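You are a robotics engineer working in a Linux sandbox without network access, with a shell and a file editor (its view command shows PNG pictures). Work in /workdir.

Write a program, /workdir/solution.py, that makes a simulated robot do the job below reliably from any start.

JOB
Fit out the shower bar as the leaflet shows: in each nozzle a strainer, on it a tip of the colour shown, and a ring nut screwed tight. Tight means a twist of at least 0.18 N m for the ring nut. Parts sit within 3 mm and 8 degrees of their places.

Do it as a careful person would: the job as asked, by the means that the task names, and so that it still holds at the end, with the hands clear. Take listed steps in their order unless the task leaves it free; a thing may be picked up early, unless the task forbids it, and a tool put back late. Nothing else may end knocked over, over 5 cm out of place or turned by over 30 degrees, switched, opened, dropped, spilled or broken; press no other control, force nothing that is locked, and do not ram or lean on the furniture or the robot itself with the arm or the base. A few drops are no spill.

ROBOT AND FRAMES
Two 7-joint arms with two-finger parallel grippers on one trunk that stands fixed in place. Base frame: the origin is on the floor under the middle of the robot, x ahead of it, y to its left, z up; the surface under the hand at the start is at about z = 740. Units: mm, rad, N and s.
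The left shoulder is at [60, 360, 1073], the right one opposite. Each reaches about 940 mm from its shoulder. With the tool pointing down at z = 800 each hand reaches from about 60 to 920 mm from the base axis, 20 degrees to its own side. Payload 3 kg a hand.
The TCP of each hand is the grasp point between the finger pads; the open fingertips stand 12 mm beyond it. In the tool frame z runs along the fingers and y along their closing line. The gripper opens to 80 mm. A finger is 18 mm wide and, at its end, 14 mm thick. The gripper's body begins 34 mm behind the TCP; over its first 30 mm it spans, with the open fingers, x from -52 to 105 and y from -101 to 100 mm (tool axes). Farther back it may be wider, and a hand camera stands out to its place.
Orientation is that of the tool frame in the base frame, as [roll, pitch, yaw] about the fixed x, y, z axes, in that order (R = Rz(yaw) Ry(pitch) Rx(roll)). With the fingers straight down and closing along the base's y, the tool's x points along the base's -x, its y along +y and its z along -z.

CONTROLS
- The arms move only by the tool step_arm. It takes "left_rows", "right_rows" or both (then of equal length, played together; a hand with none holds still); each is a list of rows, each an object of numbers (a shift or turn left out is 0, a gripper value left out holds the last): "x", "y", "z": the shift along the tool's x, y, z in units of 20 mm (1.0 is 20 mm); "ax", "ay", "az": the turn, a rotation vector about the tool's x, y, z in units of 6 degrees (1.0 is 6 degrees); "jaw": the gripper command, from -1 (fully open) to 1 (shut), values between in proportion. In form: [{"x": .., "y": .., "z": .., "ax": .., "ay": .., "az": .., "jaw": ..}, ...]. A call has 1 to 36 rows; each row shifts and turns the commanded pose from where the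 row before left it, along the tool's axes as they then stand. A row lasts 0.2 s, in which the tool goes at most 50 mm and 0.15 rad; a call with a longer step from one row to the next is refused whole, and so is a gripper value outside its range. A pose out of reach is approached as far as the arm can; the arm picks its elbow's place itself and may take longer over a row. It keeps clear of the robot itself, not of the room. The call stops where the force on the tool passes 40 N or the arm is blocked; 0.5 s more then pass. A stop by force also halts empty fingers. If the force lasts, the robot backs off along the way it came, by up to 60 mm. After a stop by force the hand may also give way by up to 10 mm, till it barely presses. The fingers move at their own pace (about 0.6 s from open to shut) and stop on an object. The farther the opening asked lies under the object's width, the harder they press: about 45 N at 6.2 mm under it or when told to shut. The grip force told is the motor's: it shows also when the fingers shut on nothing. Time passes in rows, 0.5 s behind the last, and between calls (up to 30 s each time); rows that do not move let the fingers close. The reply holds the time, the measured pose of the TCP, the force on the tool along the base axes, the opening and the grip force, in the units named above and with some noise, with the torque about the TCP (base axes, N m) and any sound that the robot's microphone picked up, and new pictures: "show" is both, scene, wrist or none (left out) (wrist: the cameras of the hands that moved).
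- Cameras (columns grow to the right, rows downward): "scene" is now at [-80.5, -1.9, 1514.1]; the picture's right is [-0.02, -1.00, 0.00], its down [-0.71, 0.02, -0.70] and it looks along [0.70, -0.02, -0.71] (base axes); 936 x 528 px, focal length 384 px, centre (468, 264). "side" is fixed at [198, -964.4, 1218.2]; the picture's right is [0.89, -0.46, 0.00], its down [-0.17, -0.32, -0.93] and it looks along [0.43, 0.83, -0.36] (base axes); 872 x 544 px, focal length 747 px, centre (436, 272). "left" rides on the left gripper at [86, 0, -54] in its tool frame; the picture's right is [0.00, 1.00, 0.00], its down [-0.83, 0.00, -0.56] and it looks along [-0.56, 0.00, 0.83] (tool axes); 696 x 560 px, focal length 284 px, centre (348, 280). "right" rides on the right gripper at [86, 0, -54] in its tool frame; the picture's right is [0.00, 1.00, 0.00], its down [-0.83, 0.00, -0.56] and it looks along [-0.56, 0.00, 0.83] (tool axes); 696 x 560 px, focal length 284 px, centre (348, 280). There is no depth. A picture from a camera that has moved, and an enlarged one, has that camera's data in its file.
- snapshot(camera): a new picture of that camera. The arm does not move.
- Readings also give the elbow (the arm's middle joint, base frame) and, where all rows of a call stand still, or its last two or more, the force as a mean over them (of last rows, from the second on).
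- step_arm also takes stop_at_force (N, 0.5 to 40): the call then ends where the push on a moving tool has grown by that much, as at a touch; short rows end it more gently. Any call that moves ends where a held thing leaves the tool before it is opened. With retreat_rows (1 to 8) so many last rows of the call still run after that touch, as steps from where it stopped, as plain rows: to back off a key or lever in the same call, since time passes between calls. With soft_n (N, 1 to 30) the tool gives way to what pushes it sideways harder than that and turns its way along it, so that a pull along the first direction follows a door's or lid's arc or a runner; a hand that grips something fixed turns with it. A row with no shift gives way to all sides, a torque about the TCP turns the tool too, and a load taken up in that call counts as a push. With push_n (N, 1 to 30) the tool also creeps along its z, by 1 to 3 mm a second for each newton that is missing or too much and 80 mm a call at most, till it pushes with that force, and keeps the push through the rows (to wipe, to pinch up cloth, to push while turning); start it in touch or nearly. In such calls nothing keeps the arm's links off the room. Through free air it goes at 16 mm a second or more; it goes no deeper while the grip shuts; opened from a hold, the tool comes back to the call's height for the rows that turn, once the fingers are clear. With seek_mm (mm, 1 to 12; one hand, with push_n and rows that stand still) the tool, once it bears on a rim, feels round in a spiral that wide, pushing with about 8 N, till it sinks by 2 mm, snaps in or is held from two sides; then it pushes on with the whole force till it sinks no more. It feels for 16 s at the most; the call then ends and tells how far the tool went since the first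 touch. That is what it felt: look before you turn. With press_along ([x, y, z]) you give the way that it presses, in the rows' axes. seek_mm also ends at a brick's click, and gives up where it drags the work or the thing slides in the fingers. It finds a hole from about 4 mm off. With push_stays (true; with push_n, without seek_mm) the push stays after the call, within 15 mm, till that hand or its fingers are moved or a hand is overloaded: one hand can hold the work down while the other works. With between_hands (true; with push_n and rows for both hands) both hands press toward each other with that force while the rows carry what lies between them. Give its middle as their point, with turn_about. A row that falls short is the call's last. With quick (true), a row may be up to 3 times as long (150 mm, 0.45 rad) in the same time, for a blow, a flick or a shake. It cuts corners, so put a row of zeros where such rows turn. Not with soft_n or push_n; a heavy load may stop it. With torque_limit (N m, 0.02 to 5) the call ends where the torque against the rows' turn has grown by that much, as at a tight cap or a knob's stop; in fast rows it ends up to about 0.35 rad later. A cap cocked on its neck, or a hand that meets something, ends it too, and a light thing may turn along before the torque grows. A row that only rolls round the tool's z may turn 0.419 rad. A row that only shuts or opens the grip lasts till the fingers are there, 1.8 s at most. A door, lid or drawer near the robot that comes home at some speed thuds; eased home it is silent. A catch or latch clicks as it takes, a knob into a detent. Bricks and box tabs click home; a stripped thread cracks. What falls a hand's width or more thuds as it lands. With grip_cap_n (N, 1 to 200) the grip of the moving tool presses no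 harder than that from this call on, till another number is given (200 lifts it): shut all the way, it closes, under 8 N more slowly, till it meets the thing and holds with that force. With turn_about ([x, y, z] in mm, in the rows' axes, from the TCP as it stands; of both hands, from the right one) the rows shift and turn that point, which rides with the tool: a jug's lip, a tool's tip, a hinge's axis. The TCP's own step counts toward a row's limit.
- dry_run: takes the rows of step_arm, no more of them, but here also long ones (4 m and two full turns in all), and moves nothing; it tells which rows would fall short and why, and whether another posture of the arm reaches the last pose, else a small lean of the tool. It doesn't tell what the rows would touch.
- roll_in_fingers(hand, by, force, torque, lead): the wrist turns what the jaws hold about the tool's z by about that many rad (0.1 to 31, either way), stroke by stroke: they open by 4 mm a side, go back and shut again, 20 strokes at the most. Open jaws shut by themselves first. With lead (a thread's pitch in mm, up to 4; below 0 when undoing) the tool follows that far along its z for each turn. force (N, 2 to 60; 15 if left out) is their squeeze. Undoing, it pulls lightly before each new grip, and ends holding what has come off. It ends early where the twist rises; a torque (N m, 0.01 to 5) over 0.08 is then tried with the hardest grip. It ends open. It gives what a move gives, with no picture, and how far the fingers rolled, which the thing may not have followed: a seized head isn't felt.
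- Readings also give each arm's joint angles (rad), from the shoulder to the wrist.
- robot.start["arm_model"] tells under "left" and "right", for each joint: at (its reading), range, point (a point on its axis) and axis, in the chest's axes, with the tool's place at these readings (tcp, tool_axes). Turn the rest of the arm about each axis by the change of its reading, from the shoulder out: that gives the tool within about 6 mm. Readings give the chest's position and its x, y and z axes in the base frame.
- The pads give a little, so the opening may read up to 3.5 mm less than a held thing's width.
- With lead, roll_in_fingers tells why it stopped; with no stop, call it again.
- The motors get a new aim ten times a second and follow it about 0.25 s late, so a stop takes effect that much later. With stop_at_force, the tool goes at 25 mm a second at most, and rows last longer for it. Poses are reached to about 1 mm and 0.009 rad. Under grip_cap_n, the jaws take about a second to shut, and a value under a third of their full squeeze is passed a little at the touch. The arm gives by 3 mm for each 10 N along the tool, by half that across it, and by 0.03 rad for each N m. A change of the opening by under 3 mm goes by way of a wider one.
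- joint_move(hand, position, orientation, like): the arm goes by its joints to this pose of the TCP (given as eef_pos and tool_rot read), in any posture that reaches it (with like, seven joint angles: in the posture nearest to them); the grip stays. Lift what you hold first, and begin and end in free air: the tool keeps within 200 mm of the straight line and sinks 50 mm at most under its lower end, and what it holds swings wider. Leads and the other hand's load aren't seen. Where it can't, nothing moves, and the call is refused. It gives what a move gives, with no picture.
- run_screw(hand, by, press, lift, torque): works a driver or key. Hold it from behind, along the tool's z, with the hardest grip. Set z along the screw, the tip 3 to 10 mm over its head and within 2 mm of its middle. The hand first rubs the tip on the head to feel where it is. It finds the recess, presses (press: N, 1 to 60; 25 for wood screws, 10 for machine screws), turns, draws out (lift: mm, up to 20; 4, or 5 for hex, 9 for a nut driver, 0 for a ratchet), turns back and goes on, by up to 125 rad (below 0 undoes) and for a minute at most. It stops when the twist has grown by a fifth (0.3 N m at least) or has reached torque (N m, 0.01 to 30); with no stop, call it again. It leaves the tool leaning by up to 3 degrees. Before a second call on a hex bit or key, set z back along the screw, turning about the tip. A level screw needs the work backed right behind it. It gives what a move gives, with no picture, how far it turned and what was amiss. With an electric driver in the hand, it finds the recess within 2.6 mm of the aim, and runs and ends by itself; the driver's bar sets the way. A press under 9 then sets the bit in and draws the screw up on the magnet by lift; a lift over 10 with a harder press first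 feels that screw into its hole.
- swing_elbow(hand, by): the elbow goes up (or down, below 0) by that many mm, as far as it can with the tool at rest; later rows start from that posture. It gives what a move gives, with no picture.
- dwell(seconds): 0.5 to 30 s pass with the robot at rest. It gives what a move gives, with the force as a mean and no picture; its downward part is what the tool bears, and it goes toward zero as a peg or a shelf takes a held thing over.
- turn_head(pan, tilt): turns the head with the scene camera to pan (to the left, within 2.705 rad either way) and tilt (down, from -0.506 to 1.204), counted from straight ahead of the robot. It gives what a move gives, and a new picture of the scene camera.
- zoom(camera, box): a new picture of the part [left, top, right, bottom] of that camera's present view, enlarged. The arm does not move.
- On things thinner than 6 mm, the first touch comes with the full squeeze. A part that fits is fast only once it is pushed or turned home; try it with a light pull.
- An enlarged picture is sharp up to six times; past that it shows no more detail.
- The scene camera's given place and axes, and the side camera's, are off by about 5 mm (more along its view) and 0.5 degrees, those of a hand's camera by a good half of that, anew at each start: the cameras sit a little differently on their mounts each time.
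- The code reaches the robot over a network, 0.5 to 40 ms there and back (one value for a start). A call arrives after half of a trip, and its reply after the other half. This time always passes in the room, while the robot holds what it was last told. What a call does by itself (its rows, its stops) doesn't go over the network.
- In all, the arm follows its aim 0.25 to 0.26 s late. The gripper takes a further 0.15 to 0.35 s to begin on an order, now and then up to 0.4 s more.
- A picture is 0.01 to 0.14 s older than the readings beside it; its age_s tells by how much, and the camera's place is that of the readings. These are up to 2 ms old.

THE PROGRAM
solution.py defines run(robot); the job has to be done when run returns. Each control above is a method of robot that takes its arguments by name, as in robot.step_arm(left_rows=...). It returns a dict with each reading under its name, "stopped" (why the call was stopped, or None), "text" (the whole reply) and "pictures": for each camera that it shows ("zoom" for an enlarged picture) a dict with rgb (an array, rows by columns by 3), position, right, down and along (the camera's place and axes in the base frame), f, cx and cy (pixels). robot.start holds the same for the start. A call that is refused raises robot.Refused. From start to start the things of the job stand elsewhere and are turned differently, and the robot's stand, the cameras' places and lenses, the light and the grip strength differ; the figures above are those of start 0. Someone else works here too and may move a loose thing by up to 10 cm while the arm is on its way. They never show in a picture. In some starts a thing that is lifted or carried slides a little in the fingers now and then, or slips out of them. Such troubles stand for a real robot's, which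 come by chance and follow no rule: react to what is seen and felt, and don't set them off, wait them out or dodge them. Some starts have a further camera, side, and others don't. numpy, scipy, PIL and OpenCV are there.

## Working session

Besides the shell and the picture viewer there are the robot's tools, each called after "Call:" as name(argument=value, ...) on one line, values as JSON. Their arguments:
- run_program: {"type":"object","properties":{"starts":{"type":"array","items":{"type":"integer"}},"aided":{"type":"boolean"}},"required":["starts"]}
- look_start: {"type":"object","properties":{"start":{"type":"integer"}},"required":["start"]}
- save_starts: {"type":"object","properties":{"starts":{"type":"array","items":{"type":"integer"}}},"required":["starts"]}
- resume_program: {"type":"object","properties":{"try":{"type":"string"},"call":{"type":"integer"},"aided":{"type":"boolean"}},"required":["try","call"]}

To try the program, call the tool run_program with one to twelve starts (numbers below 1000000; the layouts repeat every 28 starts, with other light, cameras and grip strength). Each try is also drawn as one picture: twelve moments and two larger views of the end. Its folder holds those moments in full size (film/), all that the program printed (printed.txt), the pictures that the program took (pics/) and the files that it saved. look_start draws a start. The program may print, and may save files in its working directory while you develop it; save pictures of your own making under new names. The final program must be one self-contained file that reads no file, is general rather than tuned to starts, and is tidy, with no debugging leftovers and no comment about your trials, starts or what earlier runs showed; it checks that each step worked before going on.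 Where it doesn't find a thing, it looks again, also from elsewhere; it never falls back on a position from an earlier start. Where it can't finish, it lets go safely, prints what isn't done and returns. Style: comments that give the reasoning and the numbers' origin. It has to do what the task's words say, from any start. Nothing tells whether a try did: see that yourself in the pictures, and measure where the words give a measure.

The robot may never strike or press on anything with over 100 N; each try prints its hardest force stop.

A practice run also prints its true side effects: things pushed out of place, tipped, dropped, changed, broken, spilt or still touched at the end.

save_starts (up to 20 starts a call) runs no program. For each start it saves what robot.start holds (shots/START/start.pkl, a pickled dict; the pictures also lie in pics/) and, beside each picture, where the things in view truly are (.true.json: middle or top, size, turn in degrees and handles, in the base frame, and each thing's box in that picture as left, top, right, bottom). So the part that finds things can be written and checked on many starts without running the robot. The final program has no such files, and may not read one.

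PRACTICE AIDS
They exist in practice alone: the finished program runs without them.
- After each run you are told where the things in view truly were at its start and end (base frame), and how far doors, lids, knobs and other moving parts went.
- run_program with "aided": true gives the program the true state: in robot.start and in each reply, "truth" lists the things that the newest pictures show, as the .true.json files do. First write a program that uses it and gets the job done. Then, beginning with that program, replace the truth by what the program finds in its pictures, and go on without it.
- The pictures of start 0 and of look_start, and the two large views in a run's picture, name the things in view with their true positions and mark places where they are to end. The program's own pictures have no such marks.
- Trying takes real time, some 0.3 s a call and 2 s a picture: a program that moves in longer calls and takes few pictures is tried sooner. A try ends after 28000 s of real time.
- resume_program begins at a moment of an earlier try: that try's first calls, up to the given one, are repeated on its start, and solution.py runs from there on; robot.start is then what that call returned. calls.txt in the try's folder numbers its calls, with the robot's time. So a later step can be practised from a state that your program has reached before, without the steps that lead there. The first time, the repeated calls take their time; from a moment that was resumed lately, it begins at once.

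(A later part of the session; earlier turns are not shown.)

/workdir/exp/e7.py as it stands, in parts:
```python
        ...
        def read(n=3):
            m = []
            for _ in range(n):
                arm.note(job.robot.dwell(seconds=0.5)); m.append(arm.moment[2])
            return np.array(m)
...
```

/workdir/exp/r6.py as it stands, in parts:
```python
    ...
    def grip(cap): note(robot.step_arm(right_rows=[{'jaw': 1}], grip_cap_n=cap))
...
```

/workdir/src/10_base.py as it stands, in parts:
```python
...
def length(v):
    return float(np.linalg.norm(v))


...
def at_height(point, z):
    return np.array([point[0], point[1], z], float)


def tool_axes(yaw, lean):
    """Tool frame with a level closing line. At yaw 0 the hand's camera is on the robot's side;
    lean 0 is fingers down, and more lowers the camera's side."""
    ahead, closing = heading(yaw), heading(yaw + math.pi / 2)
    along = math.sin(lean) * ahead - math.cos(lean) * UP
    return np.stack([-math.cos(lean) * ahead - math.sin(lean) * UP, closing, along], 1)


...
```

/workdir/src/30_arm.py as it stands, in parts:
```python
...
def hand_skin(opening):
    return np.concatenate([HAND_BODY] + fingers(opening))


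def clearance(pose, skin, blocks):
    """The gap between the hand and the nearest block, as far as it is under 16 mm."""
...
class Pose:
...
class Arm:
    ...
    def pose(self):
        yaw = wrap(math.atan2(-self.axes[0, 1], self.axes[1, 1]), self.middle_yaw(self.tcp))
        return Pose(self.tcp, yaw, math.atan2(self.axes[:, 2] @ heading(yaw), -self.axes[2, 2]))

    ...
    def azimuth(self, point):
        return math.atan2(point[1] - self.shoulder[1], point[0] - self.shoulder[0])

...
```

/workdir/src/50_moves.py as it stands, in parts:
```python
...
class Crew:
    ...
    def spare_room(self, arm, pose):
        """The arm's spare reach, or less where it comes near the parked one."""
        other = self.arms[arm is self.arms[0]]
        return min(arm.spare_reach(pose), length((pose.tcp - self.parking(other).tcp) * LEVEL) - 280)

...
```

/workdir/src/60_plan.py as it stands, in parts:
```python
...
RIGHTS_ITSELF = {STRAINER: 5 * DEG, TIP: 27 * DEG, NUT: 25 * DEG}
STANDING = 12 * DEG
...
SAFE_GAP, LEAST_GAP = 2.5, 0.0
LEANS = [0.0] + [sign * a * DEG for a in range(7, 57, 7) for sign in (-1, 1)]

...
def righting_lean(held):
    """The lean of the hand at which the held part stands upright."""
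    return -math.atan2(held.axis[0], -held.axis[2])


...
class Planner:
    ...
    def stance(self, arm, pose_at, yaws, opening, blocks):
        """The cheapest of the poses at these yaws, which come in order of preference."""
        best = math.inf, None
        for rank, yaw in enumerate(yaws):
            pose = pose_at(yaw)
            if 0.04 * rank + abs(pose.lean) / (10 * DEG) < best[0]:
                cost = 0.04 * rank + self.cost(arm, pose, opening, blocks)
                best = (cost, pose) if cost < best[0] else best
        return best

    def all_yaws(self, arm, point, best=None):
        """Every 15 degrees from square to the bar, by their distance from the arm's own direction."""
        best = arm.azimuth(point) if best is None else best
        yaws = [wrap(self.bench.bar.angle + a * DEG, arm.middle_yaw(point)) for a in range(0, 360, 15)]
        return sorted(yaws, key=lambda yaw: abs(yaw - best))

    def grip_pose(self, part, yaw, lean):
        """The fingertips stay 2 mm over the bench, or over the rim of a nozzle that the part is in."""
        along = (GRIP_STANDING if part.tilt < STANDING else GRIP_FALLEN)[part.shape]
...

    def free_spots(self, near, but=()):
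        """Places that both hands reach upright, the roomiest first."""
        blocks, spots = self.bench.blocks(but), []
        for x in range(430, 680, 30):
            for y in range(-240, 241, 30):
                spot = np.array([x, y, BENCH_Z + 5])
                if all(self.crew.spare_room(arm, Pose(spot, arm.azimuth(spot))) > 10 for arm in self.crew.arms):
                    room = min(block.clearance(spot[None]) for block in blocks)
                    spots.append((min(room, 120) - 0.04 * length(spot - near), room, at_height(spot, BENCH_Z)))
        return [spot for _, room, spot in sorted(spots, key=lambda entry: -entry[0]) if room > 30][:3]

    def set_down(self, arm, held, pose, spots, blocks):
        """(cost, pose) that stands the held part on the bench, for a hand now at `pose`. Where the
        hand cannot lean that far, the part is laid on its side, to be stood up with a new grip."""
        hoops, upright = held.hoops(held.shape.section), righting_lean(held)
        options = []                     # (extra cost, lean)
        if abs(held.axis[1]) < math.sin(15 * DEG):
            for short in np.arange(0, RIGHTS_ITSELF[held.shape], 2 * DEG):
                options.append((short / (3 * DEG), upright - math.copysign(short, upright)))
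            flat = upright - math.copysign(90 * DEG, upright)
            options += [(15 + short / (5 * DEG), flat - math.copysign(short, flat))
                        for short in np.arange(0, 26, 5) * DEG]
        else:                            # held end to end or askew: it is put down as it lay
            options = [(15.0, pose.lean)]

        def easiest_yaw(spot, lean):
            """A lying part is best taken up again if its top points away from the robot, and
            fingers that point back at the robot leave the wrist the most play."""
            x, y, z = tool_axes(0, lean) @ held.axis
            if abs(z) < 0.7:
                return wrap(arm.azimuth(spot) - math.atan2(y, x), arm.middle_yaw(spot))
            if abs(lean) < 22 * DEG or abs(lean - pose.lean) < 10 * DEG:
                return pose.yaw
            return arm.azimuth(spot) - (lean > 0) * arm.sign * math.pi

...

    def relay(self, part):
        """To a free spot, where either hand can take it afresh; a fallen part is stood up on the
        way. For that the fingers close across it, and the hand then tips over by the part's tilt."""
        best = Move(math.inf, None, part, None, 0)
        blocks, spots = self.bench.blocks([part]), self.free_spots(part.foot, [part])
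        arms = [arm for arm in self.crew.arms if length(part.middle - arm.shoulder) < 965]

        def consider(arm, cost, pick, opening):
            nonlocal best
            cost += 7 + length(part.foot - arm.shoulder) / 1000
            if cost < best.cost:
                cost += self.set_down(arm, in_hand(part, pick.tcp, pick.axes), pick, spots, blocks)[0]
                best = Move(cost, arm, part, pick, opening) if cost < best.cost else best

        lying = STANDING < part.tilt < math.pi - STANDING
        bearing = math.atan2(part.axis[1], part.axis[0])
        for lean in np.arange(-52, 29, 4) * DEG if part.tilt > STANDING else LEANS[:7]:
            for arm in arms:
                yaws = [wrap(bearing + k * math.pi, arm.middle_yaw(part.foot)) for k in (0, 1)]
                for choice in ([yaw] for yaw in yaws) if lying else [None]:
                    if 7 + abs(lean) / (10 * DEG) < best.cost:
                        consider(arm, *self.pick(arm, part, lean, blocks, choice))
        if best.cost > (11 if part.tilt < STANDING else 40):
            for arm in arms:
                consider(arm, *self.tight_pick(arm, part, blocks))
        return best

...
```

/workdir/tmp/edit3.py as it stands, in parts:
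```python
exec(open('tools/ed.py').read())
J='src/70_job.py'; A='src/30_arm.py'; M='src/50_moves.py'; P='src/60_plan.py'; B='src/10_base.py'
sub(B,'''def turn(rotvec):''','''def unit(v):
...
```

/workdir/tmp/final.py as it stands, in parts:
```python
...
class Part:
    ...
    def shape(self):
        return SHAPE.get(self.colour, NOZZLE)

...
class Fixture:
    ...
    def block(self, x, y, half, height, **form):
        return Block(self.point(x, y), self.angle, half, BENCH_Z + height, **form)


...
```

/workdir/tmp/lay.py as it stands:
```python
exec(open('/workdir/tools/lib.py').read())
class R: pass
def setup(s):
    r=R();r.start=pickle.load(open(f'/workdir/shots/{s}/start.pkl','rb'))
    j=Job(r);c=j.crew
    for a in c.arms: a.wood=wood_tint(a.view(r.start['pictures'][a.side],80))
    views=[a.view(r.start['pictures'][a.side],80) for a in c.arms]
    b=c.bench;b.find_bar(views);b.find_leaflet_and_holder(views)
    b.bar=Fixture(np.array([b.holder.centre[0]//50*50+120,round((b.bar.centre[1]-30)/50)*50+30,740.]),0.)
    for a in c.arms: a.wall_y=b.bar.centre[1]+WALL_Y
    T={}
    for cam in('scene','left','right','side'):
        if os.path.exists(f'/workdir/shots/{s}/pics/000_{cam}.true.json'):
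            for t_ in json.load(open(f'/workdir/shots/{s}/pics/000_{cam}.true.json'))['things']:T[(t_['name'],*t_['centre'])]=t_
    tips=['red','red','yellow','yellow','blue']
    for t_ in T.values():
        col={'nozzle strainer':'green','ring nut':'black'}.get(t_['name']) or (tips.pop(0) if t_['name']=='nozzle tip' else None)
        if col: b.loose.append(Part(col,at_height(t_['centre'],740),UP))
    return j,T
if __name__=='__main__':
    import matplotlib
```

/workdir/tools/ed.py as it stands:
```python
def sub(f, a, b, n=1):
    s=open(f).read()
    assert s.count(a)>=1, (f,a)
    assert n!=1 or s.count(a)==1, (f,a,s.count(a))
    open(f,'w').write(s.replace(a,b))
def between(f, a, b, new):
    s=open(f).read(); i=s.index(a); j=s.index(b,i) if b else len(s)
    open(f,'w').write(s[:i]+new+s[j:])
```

```bash
cd /workdir && cut -c1-170 runs/028_start69/log.txt
```

```text
tip 41.0 38.0 39.0 -14:0.03 -12:0.02 -11:0.01 -8:0.01 -7:0.17 -5:0.27 -3:0.24 -1:0.23 0:0.69
   gripped tip w 15.3 [0.3, 0.3, 0.2] [-0.02, 0.02, -0.04] z 821.4 x -24.0 [770.0, -309.0, 828.0] 0
tip 34.0 34.0 34.0 -14:0.02 -12:0.00 -10:0.01 -8:0.03 -6:0.00 -4:0.02 -2:0.02
   gripped tip w 15.4 [0.2, -0.7, 0.2] [0.0, 0.01, -0.02] z 820.6 x -25.0 [771.0, -309.0, 828.0] 0
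tip 29.0 28.0 28.0 -14:0.03 -12:-0.01 -10:0.03 -8:0.07 -6:0.08 -4:0.02 -2:0.07
   gripped tip w 15.4 [-0.5, -0.5, -0.2] [-0.07, 0.03, 0.0] z 821.2 x -25.0 [770.0, -309.0, 828.0] 0
tip 25.0 24.0 24.0 -14:0.01 -12:0.01 -10:0.02 -8:0.05 -6:0.00 -4:0.02 -2:0.05
   gripped tip w 15.2 [0.4, -0.4, 0.8] [-0.02, -0.02, -0.02] z 822.2 x -25.0 [770.0, -309.0, 828.0] 0
tip 19.0 18.0 18.0 -14:0.19 -13:0.16 -10:0.01 -8:0.01 -6:0.04 -4:0.03 -2:0.02
   gripped tip w 15.4 [0.2, 0.0, 0.7] [0.01, 0.05, -0.02] z 820.7 x -25.0 [769.0, -310.0, 828.0] 0
tip 13.0 13.0 13.0 -14:0.01 -12:0.03 -10:0.00 -8:0.03 -6:0.00 -4:0.02 -2:0.03
   gripped tip w 15.3 [-0.3, -0.3, 0.4] [0.01, -0.01, 0.01] z 822.3 x -25.0 [769.0, -309.0, 828.0] 0
tip 8.0 7.0 7.0 -13:0.03 -12:0.05 -10:0.05 -8:0.01 -6:0.08 -4:0.02 -2:0.06
   gripped tip w 15.4 [-0.5, 0.4, 0.1] [0.0, 0.0, 0.02] z 820.9 x -24.0 [769.0, -309.0, 828.0] 0
tip 3.0 2.0 3.0 -14:0.02 -12:0.04 -11:-0.02 -8:0.03 -6:0.02 -4:0.03 -2:0.06
   gripped tip w 15.4 [0.3, 0.0, 0.7] [0.01, 0.03, 0.03] z 820.8 x -25.0 [770.0, -309.0, 828.0] 0
tip -2.0 -3.0 -3.0 -15:0.02 -13:0.01 -10:0.04 -9:0.01 -7:-0.01 -5:0.05 -3:0.05 -1:0.03
   gripped tip w 15.1 [0.5, 0.0, 0.3] [-0.01, 0.01, 0.03] z 821.6 x -24.0 [770.0, -309.0, 828.0] 0
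tip -7.0 -8.0 -8.0 -15:-0.01 -13:-0.01 -10:0.01 -8:0.01 -6:0.02 -4:0.00 -2:0.06
   gripped tip w 15.4 [0.0, -0.7, 0.6] [-0.05, 0.01, -0.03] z 821.4 x -25.0 [770.0, -309.0, 828.0] 0
tip -13.0 -13.0 -13.0 -15:0.02 -13:-0.01 -10:0.03 -9:-0.03 -6:0.03 -5:0.04 -2:0.05
   gripped tip w 15.2 [0.4, -2.6, 0.3] [-0.03, -0.03, 0.01] z 821.1 x -26.0 [770.0, -309.0, 828.0] 0
tip -18.0 -19.0 -19.0 -14:-0.01 -12:0.02 -10:0.00 -8:0.04 -6:0.10 -4:0.01 -2:0.03
   gripped tip w 15.4 [0.2, 0.2, 0.5] [-0.06, 0.0, 0.0] z 821.1 x -24.0 [771.0, -309.0, 828.0] 0
tip -24.0 -24.0 -24.0 -15:0.00 -12:0.04 -11:-0.01 -9:0.02 -6:0.05 -5:0.02 -3:0.02 0:0.04
   gripped tip w 15.4 [-0.6, -0.9, -0.3] [0.01, 0.0, -0.01] z 821.2 x -25.0 [770.0, -309.0, 828.0] 0
tip -30.0 -31.0 -31.0 -14:0.03 -12:0.05 -10:0.00 -8:0.05 -6:0.05 -4:0.03 -2:0.03
   gripped tip w 15.4 [0.4, 0.4, 0.2] [-0.01, -0.02, 0.02] z 820.8 x -25.0 [770.0, -309.0, 828.0] 0
tip -36.0 -37.0 -37.0 -14:0.01 -12:0.00 -10:0.03 -9:0.06 -6:0.01 -4:0.03 -2:0.05
   gripped tip w 15.1 [-0.3, -0.4, 0.1] [0.0, 0.02, 0.02] z 821.1 x -25.0 [771.0, -309.0, 828.0] 0
tip -42.0 -42.0 -42.0 -14:0.00 -12:0.04 -10:0.02 -8:0.05 -6:0.05 -4:0.06 -2:0.04
   gripped tip w 15.3 [-0.3, -0.1, -1.2] [-0.02, -0.01, 0.04] z 821.3 x -25.0 [770.0, -309.0, 828.0] 0
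```

```bash
cd /workdir && grep -vE "^\s*[0-9.]+\s+(route|NEAR|swing)" runs/026_start35/log.txt | cut -c1-210 | awk '$1>150' | grep -E "fetch M|put_down|PRINT|update|DROP|examine |any_pose|search|fit$" | tail -50; tail -22 runs/026_start35/log.txt | cut -c1-230
```

```text
 159.7  fetch Move(8.8 right yellow [735.5 -42.7 740.1] t0.4 pick [732.4 -42.8 760.1] y180 l-4 op 30 put None noz None)
 191.0  put_down
 204.5  fetch Move(11.2 right black [821.2 -36.  739.2] t1.9 pick [821.3 -36.1 761.5] y1 l13 op 43 put None noz None)
 227.9  put_down
 242.8  fetch Move(0.8 right green [427.8 -32.5 740. ] t0.0 pick [427.8 -32.5 773. ] y45 l0 op 36 put [ 770.  -209.6  824.5] y15 l0 noz 0)
 256.4  fit
 271.2  fetch Move(0.8 left green [689.9 300.8 740. ] t0.0 pick [689.9 300.8 773. ] y0 l0 op 36 put [768.2  70.4 824.5] y-30 l0 noz 4)
 289.6  fit
 303.9  fetch Move(0.8 left green [573.4 270.5 740. ] t0.0 pick [573.4 270.5 773. ] y-15 l0 op 36 put [768.7   0.4 824.5] y-30 l0 noz 3)
 307.4   update + black[678. -77.]/20 -
 317.4  fit
 331.2  fetch Move(4.2 left green [687.9 244.7 740. ] t0.0 pick [687.9 244.7 773. ] y-105 l14 op 36 put [769.1 -69.6 824.5] y-30 l14 noz 2)
 349.5  fit
 363.6  fetch Move(6.6 left green [801.5 219.6 740. ] t0.0 pick [801.5 219.6 773. ] y-30 l28 op 36 put [ 769.6 -139.6  824.5] y-30 l28 noz 1)
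 376.8  fit
 376.8   DROP at row 0 of 10
 382.8  PRINT the strainer is no longer in the fingers as it was
 388.5  search
 399.2   update + green[826. 211.]/3 -
 399.2  fetch Move(6.6 left green [826.2 211.2 740. ] t0.0 pick [826.2 211.2 773. ] y15 l28 op 36 put [ 769.6 -139.6  824.5] y-30 l28 noz 1)
 409.2   examine green [821.7 222.7 740. ] t0.0
 420.8    #38 examine green [816.1 223.1 738.9] t0.7 d [-5.54  0.46 -1.1 ] s 0.12 truth [ 9.7  1.8 -7.1] t81
 420.8    any_pose green [806.6 220.7 747.6] t80.9 [0.96 0.23 0.16] s 0.48
 420.8  fetch Move(24.3 left green [806.6 220.7 747.6] t80.9 pick [833.5 227.2 755.7] y-167 l-12 op 36 put None noz None)
 433.4   update + - black[678. -77.]
 442.9  put_down
 442.9  PRINT Stopping: no room to put a part down
 445.1    put_down
 445.1   PRINT While standing back: no room to put a part down
 454.2  PRINT Not done (nozzles from the right): no strainer on nozzle 2, no red tip on nozzle 1, no red tip on nozzle 5, no yellow tip on nozzle 2, no yellow tip on nozzle 4, no blue tip on nozzle 3, no ring n
 407.6   route l [826.2 211.2 866.8] y15 l28 err [ 0.2  0.3 -1.7] q [ 0.6  0.9 -0.5  1.5  0.3  0.4  0.4] elb -72 wall 400
 409.2   #37 fetch green [816.2 223.6 740. ] t0.0 d [-5.47  0.96  0.  ] s 0.12 truth [ 9.8  1.4 -8.2] t81
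 409.2   examine green [821.7 222.7 740. ] t0.0
 416.1    route l [821.7 222.7 868. ] y-55 l-7 err [ 0.3 -0.6 -0.2] q [ 0.3  1.1 -0.2  0.9  0.1  1.3 -0.8] elb -11 wall 333
 420.8    route l [821.7 222.7 868. ] y35 l-7 err [ 0.3 -1.  -0.4] q [ 0.3  1.1 -0.3  0.8  0.4  1.3  0.6] elb -22 wall 330
 420.8    #38 examine green [816.1 223.1 738.9] t0.7 d [-5.54  0.46 -1.1 ] s 0.12 truth [ 9.7  1.8 -7.1] t81
 420.8    any_pose green [806.6 220.7 747.6] t80.9 [0.96 0.23 0.16] s 0.48
 420.8  fetch Move(24.3 left green [806.6 220.7 747.6] t80.9 pick [833.5 227.2 755.7] y-167 l-12 op 36 put None noz None)
 433.4   route l [833.5 227.2 865.6] y-167 l-12 err [-1.  -1.2 -1.3] q [ 0.1  0.9  0.2  1.3 -0.3  0.8 -2.5] elb 28 wall 288
 433.4   update + - black[678. -77.]
 435.0   #39 fetch green [807.3 221.2 747.6] t80.7 d [ 0.68  0.49 -0.04] s 0.50 truth [ 1.2 -0.4 -0.5] t81
 441.4   play 1 {'grip_cap_n': 20} [833.9 228.  754.7] y-167 l-12 err [ 0.4  0.8 -1. ] w 20.9 g 17.2 F [-0.2 -0.2  0.3] M [-0.02  0.02  0.04] 
 441.4   #40 fetch green [807.3 222.  747.7] t81.0 d [0.65 1.32 0.06] s 0.54 truth [ 1.2 -1.  -0.6] t81
 442.9  put_down
 442.9  PRINT Stopping: no room to put a part down
 442.9  stand_back
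 442.9   free_hands
 445.1    put_down
 445.1   PRINT While standing back: no room to put a part down
 454.2   route l [530. 468. 980.] y0 l0 err [ 0.6 -0.1 -0.6] q [ 0.1 -0.1 -0.3  2.4 -0.   0.8 -0.2] elb 7 wall 236
 454.2  PRINT Not done (nozzles from the right): no strainer on nozzle 2, no red tip on nozzle 1, no red tip on nozzle 5, no yellow tip on nozzle 2, no yellow tip on nozzle 4, no blue tip on nozzle 3, no ring nut on nozzle 1, no r
 454.2  real 469 cpu 49
```

View /workdir/runs/026_start35/film.png

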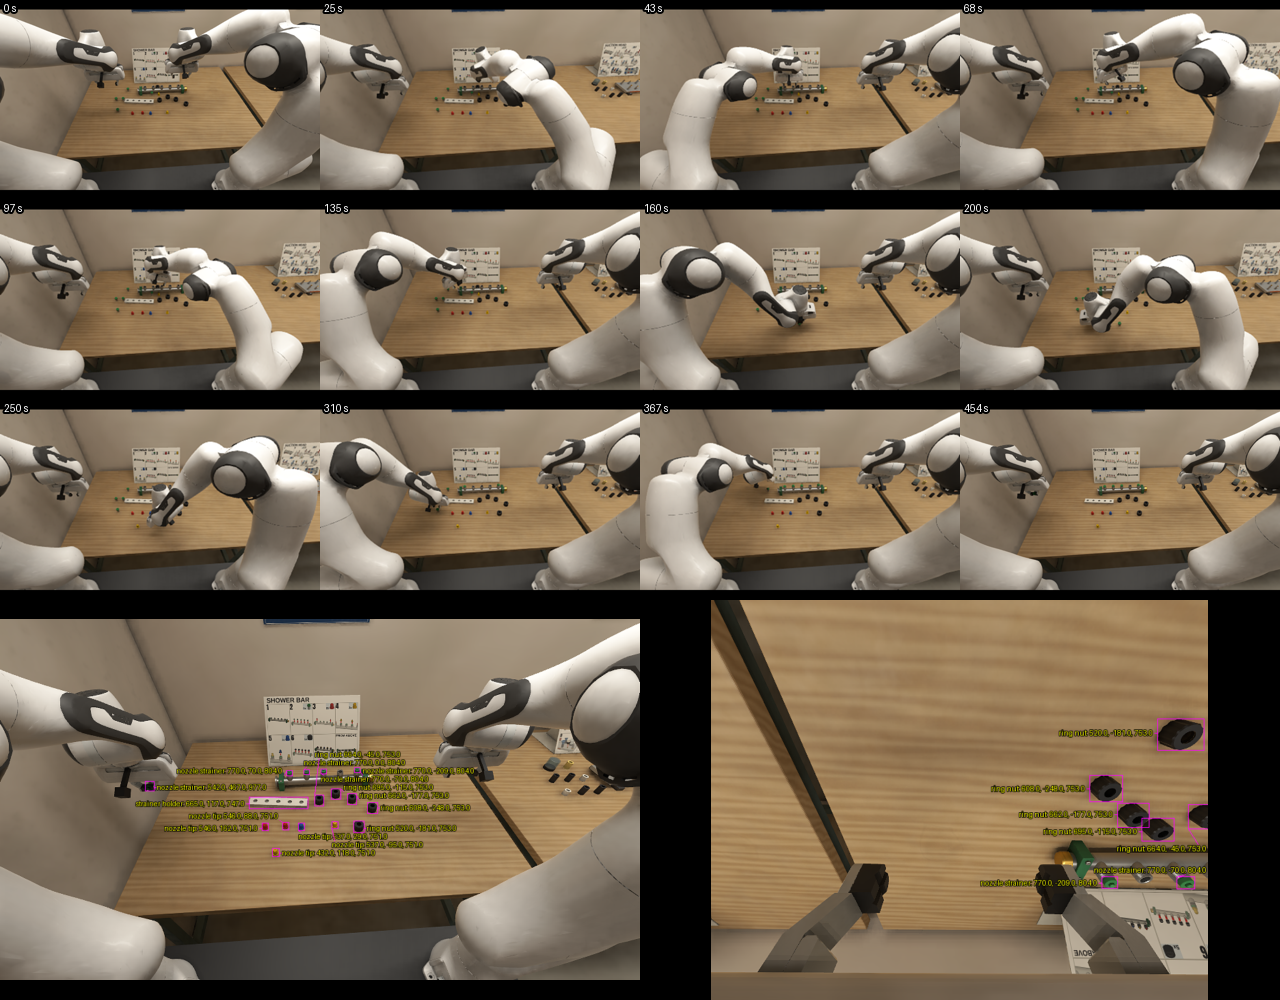

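```bash
cd /workdir && grep -E "bar Fix" runs/026_start30/log.txt | cut -c1-330; grep -vE "^\s*[0-9.]+\s+(route|NEAR|swing|NUTYAW)" runs/026_start30/log.txt | cut -c1-210 | tail -22; cat tmp/t9.py; cat tmp/t8.py | head -50
```

```text
  55.3  bar Fixture(centre=array([770.05, -68.68, 740.  ]), angle=np.float64(-0.0011457900802322662)) leaflet Fixture(centre=array([838.05, -90.  , 740.  ]), angle=np.float64(0.05235987755982989)) holder Fixture(centre=array([662., 166., 740.]), angle=np.float64(0.0))
1030.2   play 8 {'stop_at_force': 8} [770.2   1.6 825.2] y68 l-0 err [0.1 0.3 0.7] w 49.0 g 0.1 F [ 0.2  0.  -0.5] M [ 0.01 -0.01  0.01] 
1032.8   play 1 {'grip_cap_n': 15} [770.2   1.4 824.4] y68 l-0 err [ 0.1  0.1 -0.1] w 36.1 g 13.3 F [-0.5 -0.4  0.1] M [ 0.    0.   -0.01] 
1041.1   play 35 {'torque_limit': 0.14} [769.8   1.3 822.8] y-212 l0 err [-0.3 -0.  -0.2] w 36.1 g 13.3 F [ 0.4 -0.1  0.4] M [-0.03 -0.02 -0.04] 
1057.6   play 1 {'grip_cap_n': 15} [770.    1.4 823.5] y68 l-0 err [-1.1  0.1  2.5] w 36.3 g 13.4 F [-3.6  0.9  0.2] M [ 0.   -0.02 -0.05] 
1065.2   play 35 {'torque_limit': 0.14} [769.9   1.2 821.5] y-212 l0 err [-1.2 -0.1  2.1] w 36.3 g 13.7 F [-5.4  3.5 -0.1] M [-0.02 -0.03 -0.02] 
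1080.5   play 1 {'grip_cap_n': 15} [770.    1.  822.6] y68 l-0 err [-0.1 -0.3  3.2] w 35.6 g 13.1 F [ 1.8 -0.4 -0.3] M [ 0.02  0.01 -0.03] 
1085.4   play 35 {'torque_limit': 0.14} [770.    1.  821.5] y-97 l-0 err [-0.1 -0.3  2.8] w 35.2 g 12.6 F [-0.2  0.3  0.5] M [-0.07 -0.18 -0.06] stopped in row 23 (left hand): the torque grew by the amount aske
1088.9   play 1 {'grip_cap_n': 35} [770.    0.8 820.7] y-97 l-0 err [-0.1 -0.5  0. ] w 35.0 g 21.8 F [-2.6  2.2  1.6] M [0.02 0.4  0.08] 
1107.0   TWISTS g 21.5 -119:0.05 -121:0.10 -123:0.14 -125:0.13 -127:0.18 -129:0.18 -131:0.23 -132:0.28 -134:0.39 -134:0.28 -135:0.47 -136:0.35
1118.0   #107 look_at_nut black [770.2   1.4 798.7] t0.2 d [-0.73  0.24 -0.  ] s 0.41 truth [-0.2 -1.4  0.5] t0
1118.0   RIBS 15 true -136.0 err 1.0 z 798.7
1118.0  fetch Move(2.7 right black [ 821.6 -283.2  740. ] t0.0 pick [ 821.6 -283.2  762. ] y-0 l0 op 49 put [ 770.  -138.7  825.8] y30 l0 noz 1)
1130.8   #108 fetch black [ 824.4 -283.1  740. ] t0.1 d [ 4.6  -0.15  0.01] s 0.25 truth [ 0.7 -0.9  0.2] t180
1130.8   #109 fetch black [ 824.  -283.1  765.6] t179.9 d [-0.32  0.    0.01] s 0.34 truth [ 1.  -0.9  0.2] t180
1130.8   examine black [ 819.8 -283.   740. ] t0.0
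1139.7    #110 examine black [ 825.7 -283.4  734.5] t3.9 d [ 5.92 -0.48 -5.54] s 0.26 truth [ 0.2 -0.6  5.8] t180
1139.7    any_pose black [ 824.7 -283.8  765.4] t178.6 [ 0.02  0.01 -1.  ] s 0.36
1139.7  PRINT Stopping: no hand can get at a ring nut
1139.7  stand_back
1139.7   free_hands
1149.2  PRINT Not done (nozzles from the right): no ring nut on nozzle 2
1149.2  real 1371 cpu 57
# offline: fallen parts at random places -> number of relays needed, worst route flaw
exec(open('/workdir/tmp/lay.py').read().split("if __name__")[0])
import time
def _p(p): return 'None' if p is None else 'y%.0f l%.0f' % (p.yaw / DEG, p.lean / DEG)
rng=np.random.default_rng(int(sys.argv[2]))
j,T=setup(int(sys.argv[1])); b=j.bench
LIE={'green':(80,7.3),'red':(78,11),'black':(90,17.6)}
for k in range(int(sys.argv[3])):
    col=['green','green','red','black'][k%4]
    while True:
        at=b.bar.point(rng.uniform(-350,110),rng.uniform(-450,400)); a=rng.uniform(0,6.28)
        tilt,z=LIE[col]; t=tilt*DEG if col!='red' else 102*DEG
        p=Part(col,at_height(at,740+z),math.sin(t)*heading(a)+math.cos(t)*UP)
        pts=p.hoops(p.shape.section); p.foot[2]+=740-pts[:,2].min()
        if min(bl.clearance(p.hoops(p.shape.section)) for bl in b.blocks())>0: break
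    out=[];t0=time.time();p0=p
    for n in range(4):
        b.loose.append(p); m=j.planner.relay(p); b.loose.remove(p)
        if not m.arm: out.append('NONE');break
        held=in_hand(p,m.pick.tcp,m.pick.axes);put=j.planner.set_down(m.arm,held,m.pick,j.planner.free_spots(p.foot),b.blocks())[1]
        p=held_at(held,put.tcp,put.axes)
        out.append('%s[%s>%s r%.0f/%.0f c%.0f]'%(m.arm.side[0],_p(m.pick),_p(put),m.arm.spare_reach(m.pick),m.arm.spare_reach(put),m.cost))
        if p.tilt<RIGHTS_ITSELF[p.shape]+5*DEG: break
    print(col,(p0.foot-b.bar.centre)[:2].round(),'%.0f'%(a/DEG),*out,'%.0fs'%(time.time()-t0),flush=True)
exec(open('/workdir/tools/lib.py').read())
import time
class R: pass
def _p(p): return 'None' if p is None else 'y%.0f l%.0f' % (p.yaw / DEG, p.lean / DEG)
print(abs(tool_axes(.7,.3)-turn(.7*UP)@turn([0,-.3,0])@np.diag([-1.,1,-1])).max())
for s in map(int,sys.argv[1:]):
    r=R();r.start=pickle.load(open(f'shots/{s}/start.pkl','rb'))
    j=Job(r);c=j.crew
    for a in c.arms: a.wood=wood_tint(a.view(r.start['pictures'][a.side],80))
    views=[a.view(r.start['pictures'][a.side],80) for a in c.arms]
    b=c.bench;b.find_bar(views);b.find_leaflet_and_holder(views)
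    b.bar=Fixture(np.array([b.holder.centre[0]//50*50+120,round((b.bar.centre[1]-30)/50)*50+30,740.]),0.)
    for a in c.arms: a.wall_y=b.bar.centre[1]+WALL_Y
    T={}
    for cam in('scene','left','right','side'):
        if os.path.exists(f'shots/{s}/pics/000_{cam}.true.json'):
            for t_ in json.load(open(f'shots/{s}/pics/000_{cam}.true.json'))['things']:T[(t_['name'],*t_['centre'])]=t_
    tips=['red','red','yellow','yellow','blue']
    for t_ in T.values():
        col={'nozzle strainer':'green','ring nut':'black'}.get(t_['name']) or (tips.pop(0) if t_['name']=='nozzle tip' else None)
        if col: b.loose.append(Part(col,at_height(t_['centre'],740),UP))
    print('start',s,len(b.loose),end=': ');t0=time.time()
    if j.missing(): print('missing');continue
    out=[]
    for k in range(40):
        if not any(j.open_nozzles(col) for col in SHAPE):break
        try:m=j.next_move([p for p in b.loose if j.is_awkward(p)])
        except GiveUp as e: out.append('GIVEUP %s %s'%(e,[p.foot for p in b.loose]));break
        b.loose.remove(m.part)
        if m.nozzle is None:
            held=in_hand(m.part,m.pick.tcp,m.pick.axes);put=j.planner.set_down(m.arm,held,m.pick,j.planner.free_spots(m.part.foot),b.blocks())[1]
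            b.loose.append(Part(m.part.colour,at_height(put.carry(held.foot),740),UP))
            out.append('R%s%s(%s %.0f)'%(m.part.colour[:3],m.part.foot[:2],_p(m.pick),m.cost))
        else:
            b.stacks[m.nozzle].append(Part(m.part.colour,b.nozzle(m.nozzle).foot+SEAT[m.part.shape]*UP,UP))
            out.append('%s%d%s'%(m.arm.side[0],m.nozzle,'' if m.cost<2.5 else '(%s>%s %.0f)'%(_p(m.pick),_p(m.put),m.cost)))
            if m.part.shape is NUT:
                b.stacks[m.nozzle][2].foot[2]-=4
                a,p,st=j.planner.strokes(m.nozzle)
                if st<4.8:out.append('S%s%.0f/%.0f'%(a.side[0],p.lean/DEG,st/DEG))
    print(*out,'%.0fs'%(time.time()-t0),flush=True)
```

View /workdir/runs/026_start30/film.png

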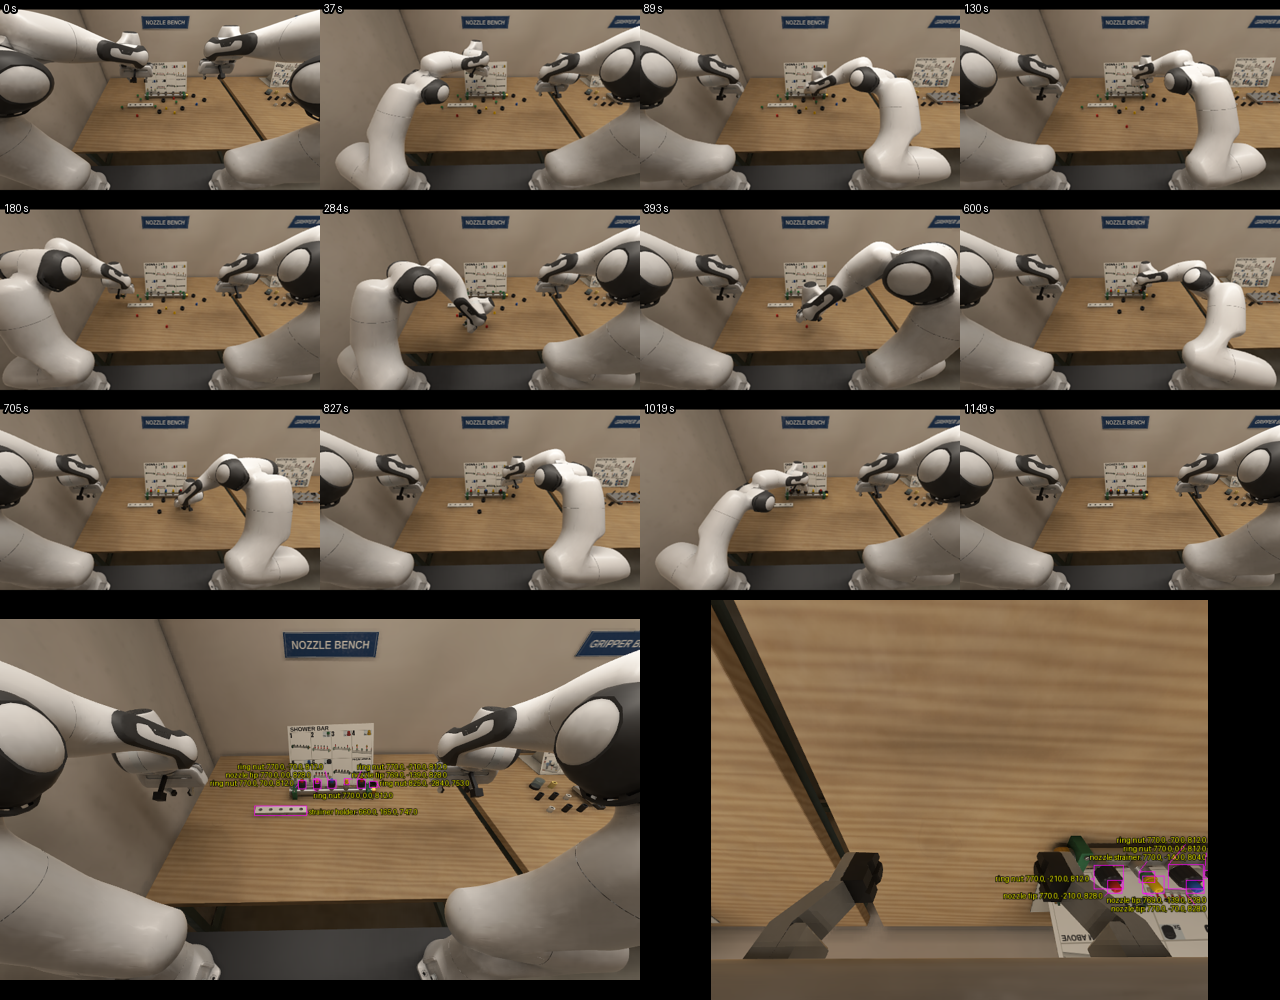

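```bash
cd /workdir && cat tools/ed.py && python3 - <<'EOF'
exec(open('tools/ed.py').read())
f='src/60_plan.py'
between(f, "    def free_spots(self, near, but=()):", "        def easiest_yaw(spot, lean):", '''    def free_spots(self, near, but=()):
        """Three places, well apart, that both hands reach upright; the roomiest first."""
        blocks, spots, chosen = self.bench.blocks(but), [], []
        for x in range(430, 680, 30):
            for y in range(-240, 241, 30):
                spot = np.array([x, y, BENCH_Z + 5])
                if all(self.crew.spare_room(arm, Pose(spot, arm.azimuth(spot))) > 10 for arm in self.crew.arms):
                    room = min(block.clearance(spot[None]) for block in blocks)
                    spots.append((min(room, 120) - 0.04 * length(spot - near), room, at_height(spot, BENCH_Z)))
        for _, room, spot in sorted(spots, key=lambda entry: -entry[0]):
            if room > 30 and all(length(spot - other) > 55 for other in chosen):
                chosen.append(spot)
        return chosen[:3]

    def set_down(self, arm, held, pose, spots, blocks):
        """(cost, pose) that stands the held part on the bench, for a hand now at `pose`. Where the
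        hand cannot lean that far, the part is laid on its side, to be stood up with a new grip.
        Failing that too, it is put down as it is: in the open there is a wider choice of grips."""
        hoops, upright = held.hoops(held.shape.section), righting_lean(held)
        options = []                     # (extra cost, lean)
        if abs(held.axis[1]) < math.sin(15 * DEG):
            for short in np.arange(0, RIGHTS_ITSELF[held.shape], 2 * DEG):
                options.append((short / (3 * DEG), upright - math.copysign(short, upright)))
            flat = upright - math.copysign(90 * DEG, upright)
            options += [(15 + short / (5 * DEG), flat - math.copysign(short, flat))
                        for short in np.arange(0, 26, 5) * DEG]
        else:                            # held end to end or askew, it cannot be stood up
            options.append((15.0, pose.lean))
        options += [(AS_IT_IS, pose.lean), (AS_IT_IS + 7, 0.0)]

''')
between(f, "        best = math.inf, None\n        for (extra, lean), spot in product(options, spots):", "    def relay(self, part):", '''        best = math.inf, None
        for (extra, lean), spot in product(options, spots):
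            # Where the fingertips would meet the bench first, the part has to drop the rest.
            up = tool_axes(0, lean)[2]
            touch = -(hoops @ up).min()
            height = max(touch, 2 - (hand_skin(56) @ up).min())
            extra += (height - touch) ** 2

            def pose_at(yaw):
                return Pose(at_height(spot - tool_axes(yaw, lean) @ held.middle, BENCH_Z + height), yaw, lean)
            if abs(lean) < 65 * DEG and extra + abs(lean) / (10 * DEG) < best[0]:
                cost, put = self.stance(arm, pose_at, self.all_yaws(arm, spot, easiest_yaw(spot, lean)), 56, blocks)
                best = (cost + extra, put) if cost + extra < best[0] else best
        return best

''')
sub(f, "        if best.cost > (11 if part.tilt < STANDING else 40):", "        if best.cost > (11 if part.tilt < STANDING else AS_IT_IS + 15):")
sub(f, "LEANS = [0.0]", "AS_IT_IS = 45.0                          # a cost above that of any move that turns a fallen part\nLEANS = [0.0]")
EOF
sed -n '/def free_spots/,/def strokes/p' src/60_plan.py | head -120
```

```text
def sub(f, a, b, n=1):
    s=open(f).read()
    assert s.count(a)>=1, (f,a)
    assert n!=1 or s.count(a)==1, (f,a,s.count(a))
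    open(f,'w').write(s.replace(a,b))
def between(f, a, b, new):
    s=open(f).read(); i=s.index(a); j=s.index(b,i) if b else len(s)
    open(f,'w').write(s[:i]+new+s[j:])
    def free_spots(self, near, but=()):
        """Three places, well apart, that both hands reach upright; the roomiest first."""
        blocks, spots, chosen = self.bench.blocks(but), [], []
        for x in range(430, 680, 30):
            for y in range(-240, 241, 30):
                spot = np.array([x, y, BENCH_Z + 5])
                if all(self.crew.spare_room(arm, Pose(spot, arm.azimuth(spot))) > 10 for arm in self.crew.arms):
                    room = min(block.clearance(spot[None]) for block in blocks)
                    spots.append((min(room, 120) - 0.04 * length(spot - near), room, at_height(spot, BENCH_Z)))
        for _, room, spot in sorted(spots, key=lambda entry: -entry[0]):
            if room > 30 and all(length(spot - other) > 55 for other in chosen):
                chosen.append(spot)
        return chosen[:3]

    def set_down(self, arm, held, pose, spots, blocks):
        """(cost, pose) that stands the held part on the bench, for a hand now at `pose`. Where the
        hand cannot lean that far, the part is laid on its side, to be stood up with a new grip.
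        Failing that too, it is put down as it is: in the open there is a wider choice of grips."""
        hoops, upright = held.hoops(held.shape.section), righting_lean(held)
        options = []                     # (extra cost, lean)
        if abs(held.axis[1]) < math.sin(15 * DEG):
            for short in np.arange(0, RIGHTS_ITSELF[held.shape], 2 * DEG):
                options.append((short / (3 * DEG), upright - math.copysign(short, upright)))
            flat = upright - math.copysign(90 * DEG, upright)
            options += [(15 + short / (5 * DEG), flat - math.copysign(short, flat))
                        for short in np.arange(0, 26, 5) * DEG]
        else:                            # held end to end or askew, it cannot be stood up
            options.append((15.0, pose.lean))
        options += [(AS_IT_IS, pose.lean), (AS_IT_IS + 7, 0.0)]

        def easiest_yaw(spot, lean):
            """A lying part is best taken up again if its top points away from the robot, and
            fingers that point back at the robot leave the wrist the most play."""
            x, y, z = tool_axes(0, lean) @ held.axis
            if abs(z) < 0.7:
                return wrap(arm.azimuth(spot) - math.atan2(y, x), arm.middle_yaw(spot))
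            if abs(lean) < 22 * DEG or abs(lean - pose.lean) < 10 * DEG:
                return pose.yaw
            return arm.azimuth(spot) - (lean > 0) * arm.sign * math.pi

        best = math.inf, None
        for (extra, lean), spot in product(options, spots):
            # Where the fingertips would meet the bench first, the part has to drop the rest.
            up = tool_axes(0, lean)[2]
            touch = -(hoops @ up).min()
            height = max(touch, 2 - (hand_skin(56) @ up).min())
            extra += (height - touch) ** 2

            def pose_at(yaw):
                return Pose(at_height(spot - tool_axes(yaw, lean) @ held.middle, BENCH_Z + height), yaw, lean)
            if abs(lean) < 65 * DEG and extra + abs(lean) / (10 * DEG) < best[0]:
                cost, put = self.stance(arm, pose_at, self.all_yaws(arm, spot, easiest_yaw(spot, lean)), 56, blocks)
                best = (cost + extra, put) if cost + extra < best[0] else best
        return best

    def relay(self, part):
        """To a free spot, where either hand can take it afresh; a fallen part is stood up on the
        way. For that the fingers close across it, and the hand then tips over by the part's tilt."""
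        best = Move(math.inf, None, part, None, 0)
        blocks, spots = self.bench.blocks([part]), self.free_spots(part.foot, [part])
        arms = [arm for arm in self.crew.arms if length(part.middle - arm.shoulder) < 965]

        def consider(arm, cost, pick, opening):
            nonlocal best
            cost += 7 + length(part.foot - arm.shoulder) / 1000
            if cost < best.cost:
                cost += self.set_down(arm, in_hand(part, pick.tcp, pick.axes), pick, spots, blocks)[0]
                best = Move(cost, arm, part, pick, opening) if cost < best.cost else best

        lying = STANDING < part.tilt < math.pi - STANDING
        bearing = math.atan2(part.axis[1], part.axis[0])
        for lean in np.arange(-52, 29, 4) * DEG if part.tilt > STANDING else LEANS[:7]:
            for arm in arms:
                yaws = [wrap(bearing + k * math.pi, arm.middle_yaw(part.foot)) for k in (0, 1)]
                for choice in ([yaw] for yaw in yaws) if lying else [None]:
                    if 7 + abs(lean) / (10 * DEG) < best.cost:
                        consider(arm, *self.pick(arm, part, lean, blocks, choice))
        if best.cost > (11 if part.tilt < STANDING else AS_IT_IS + 15):
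            for arm in arms:
                consider(arm, *self.tight_pick(arm, part, blocks))
        return best

    def strokes(self, index):
```

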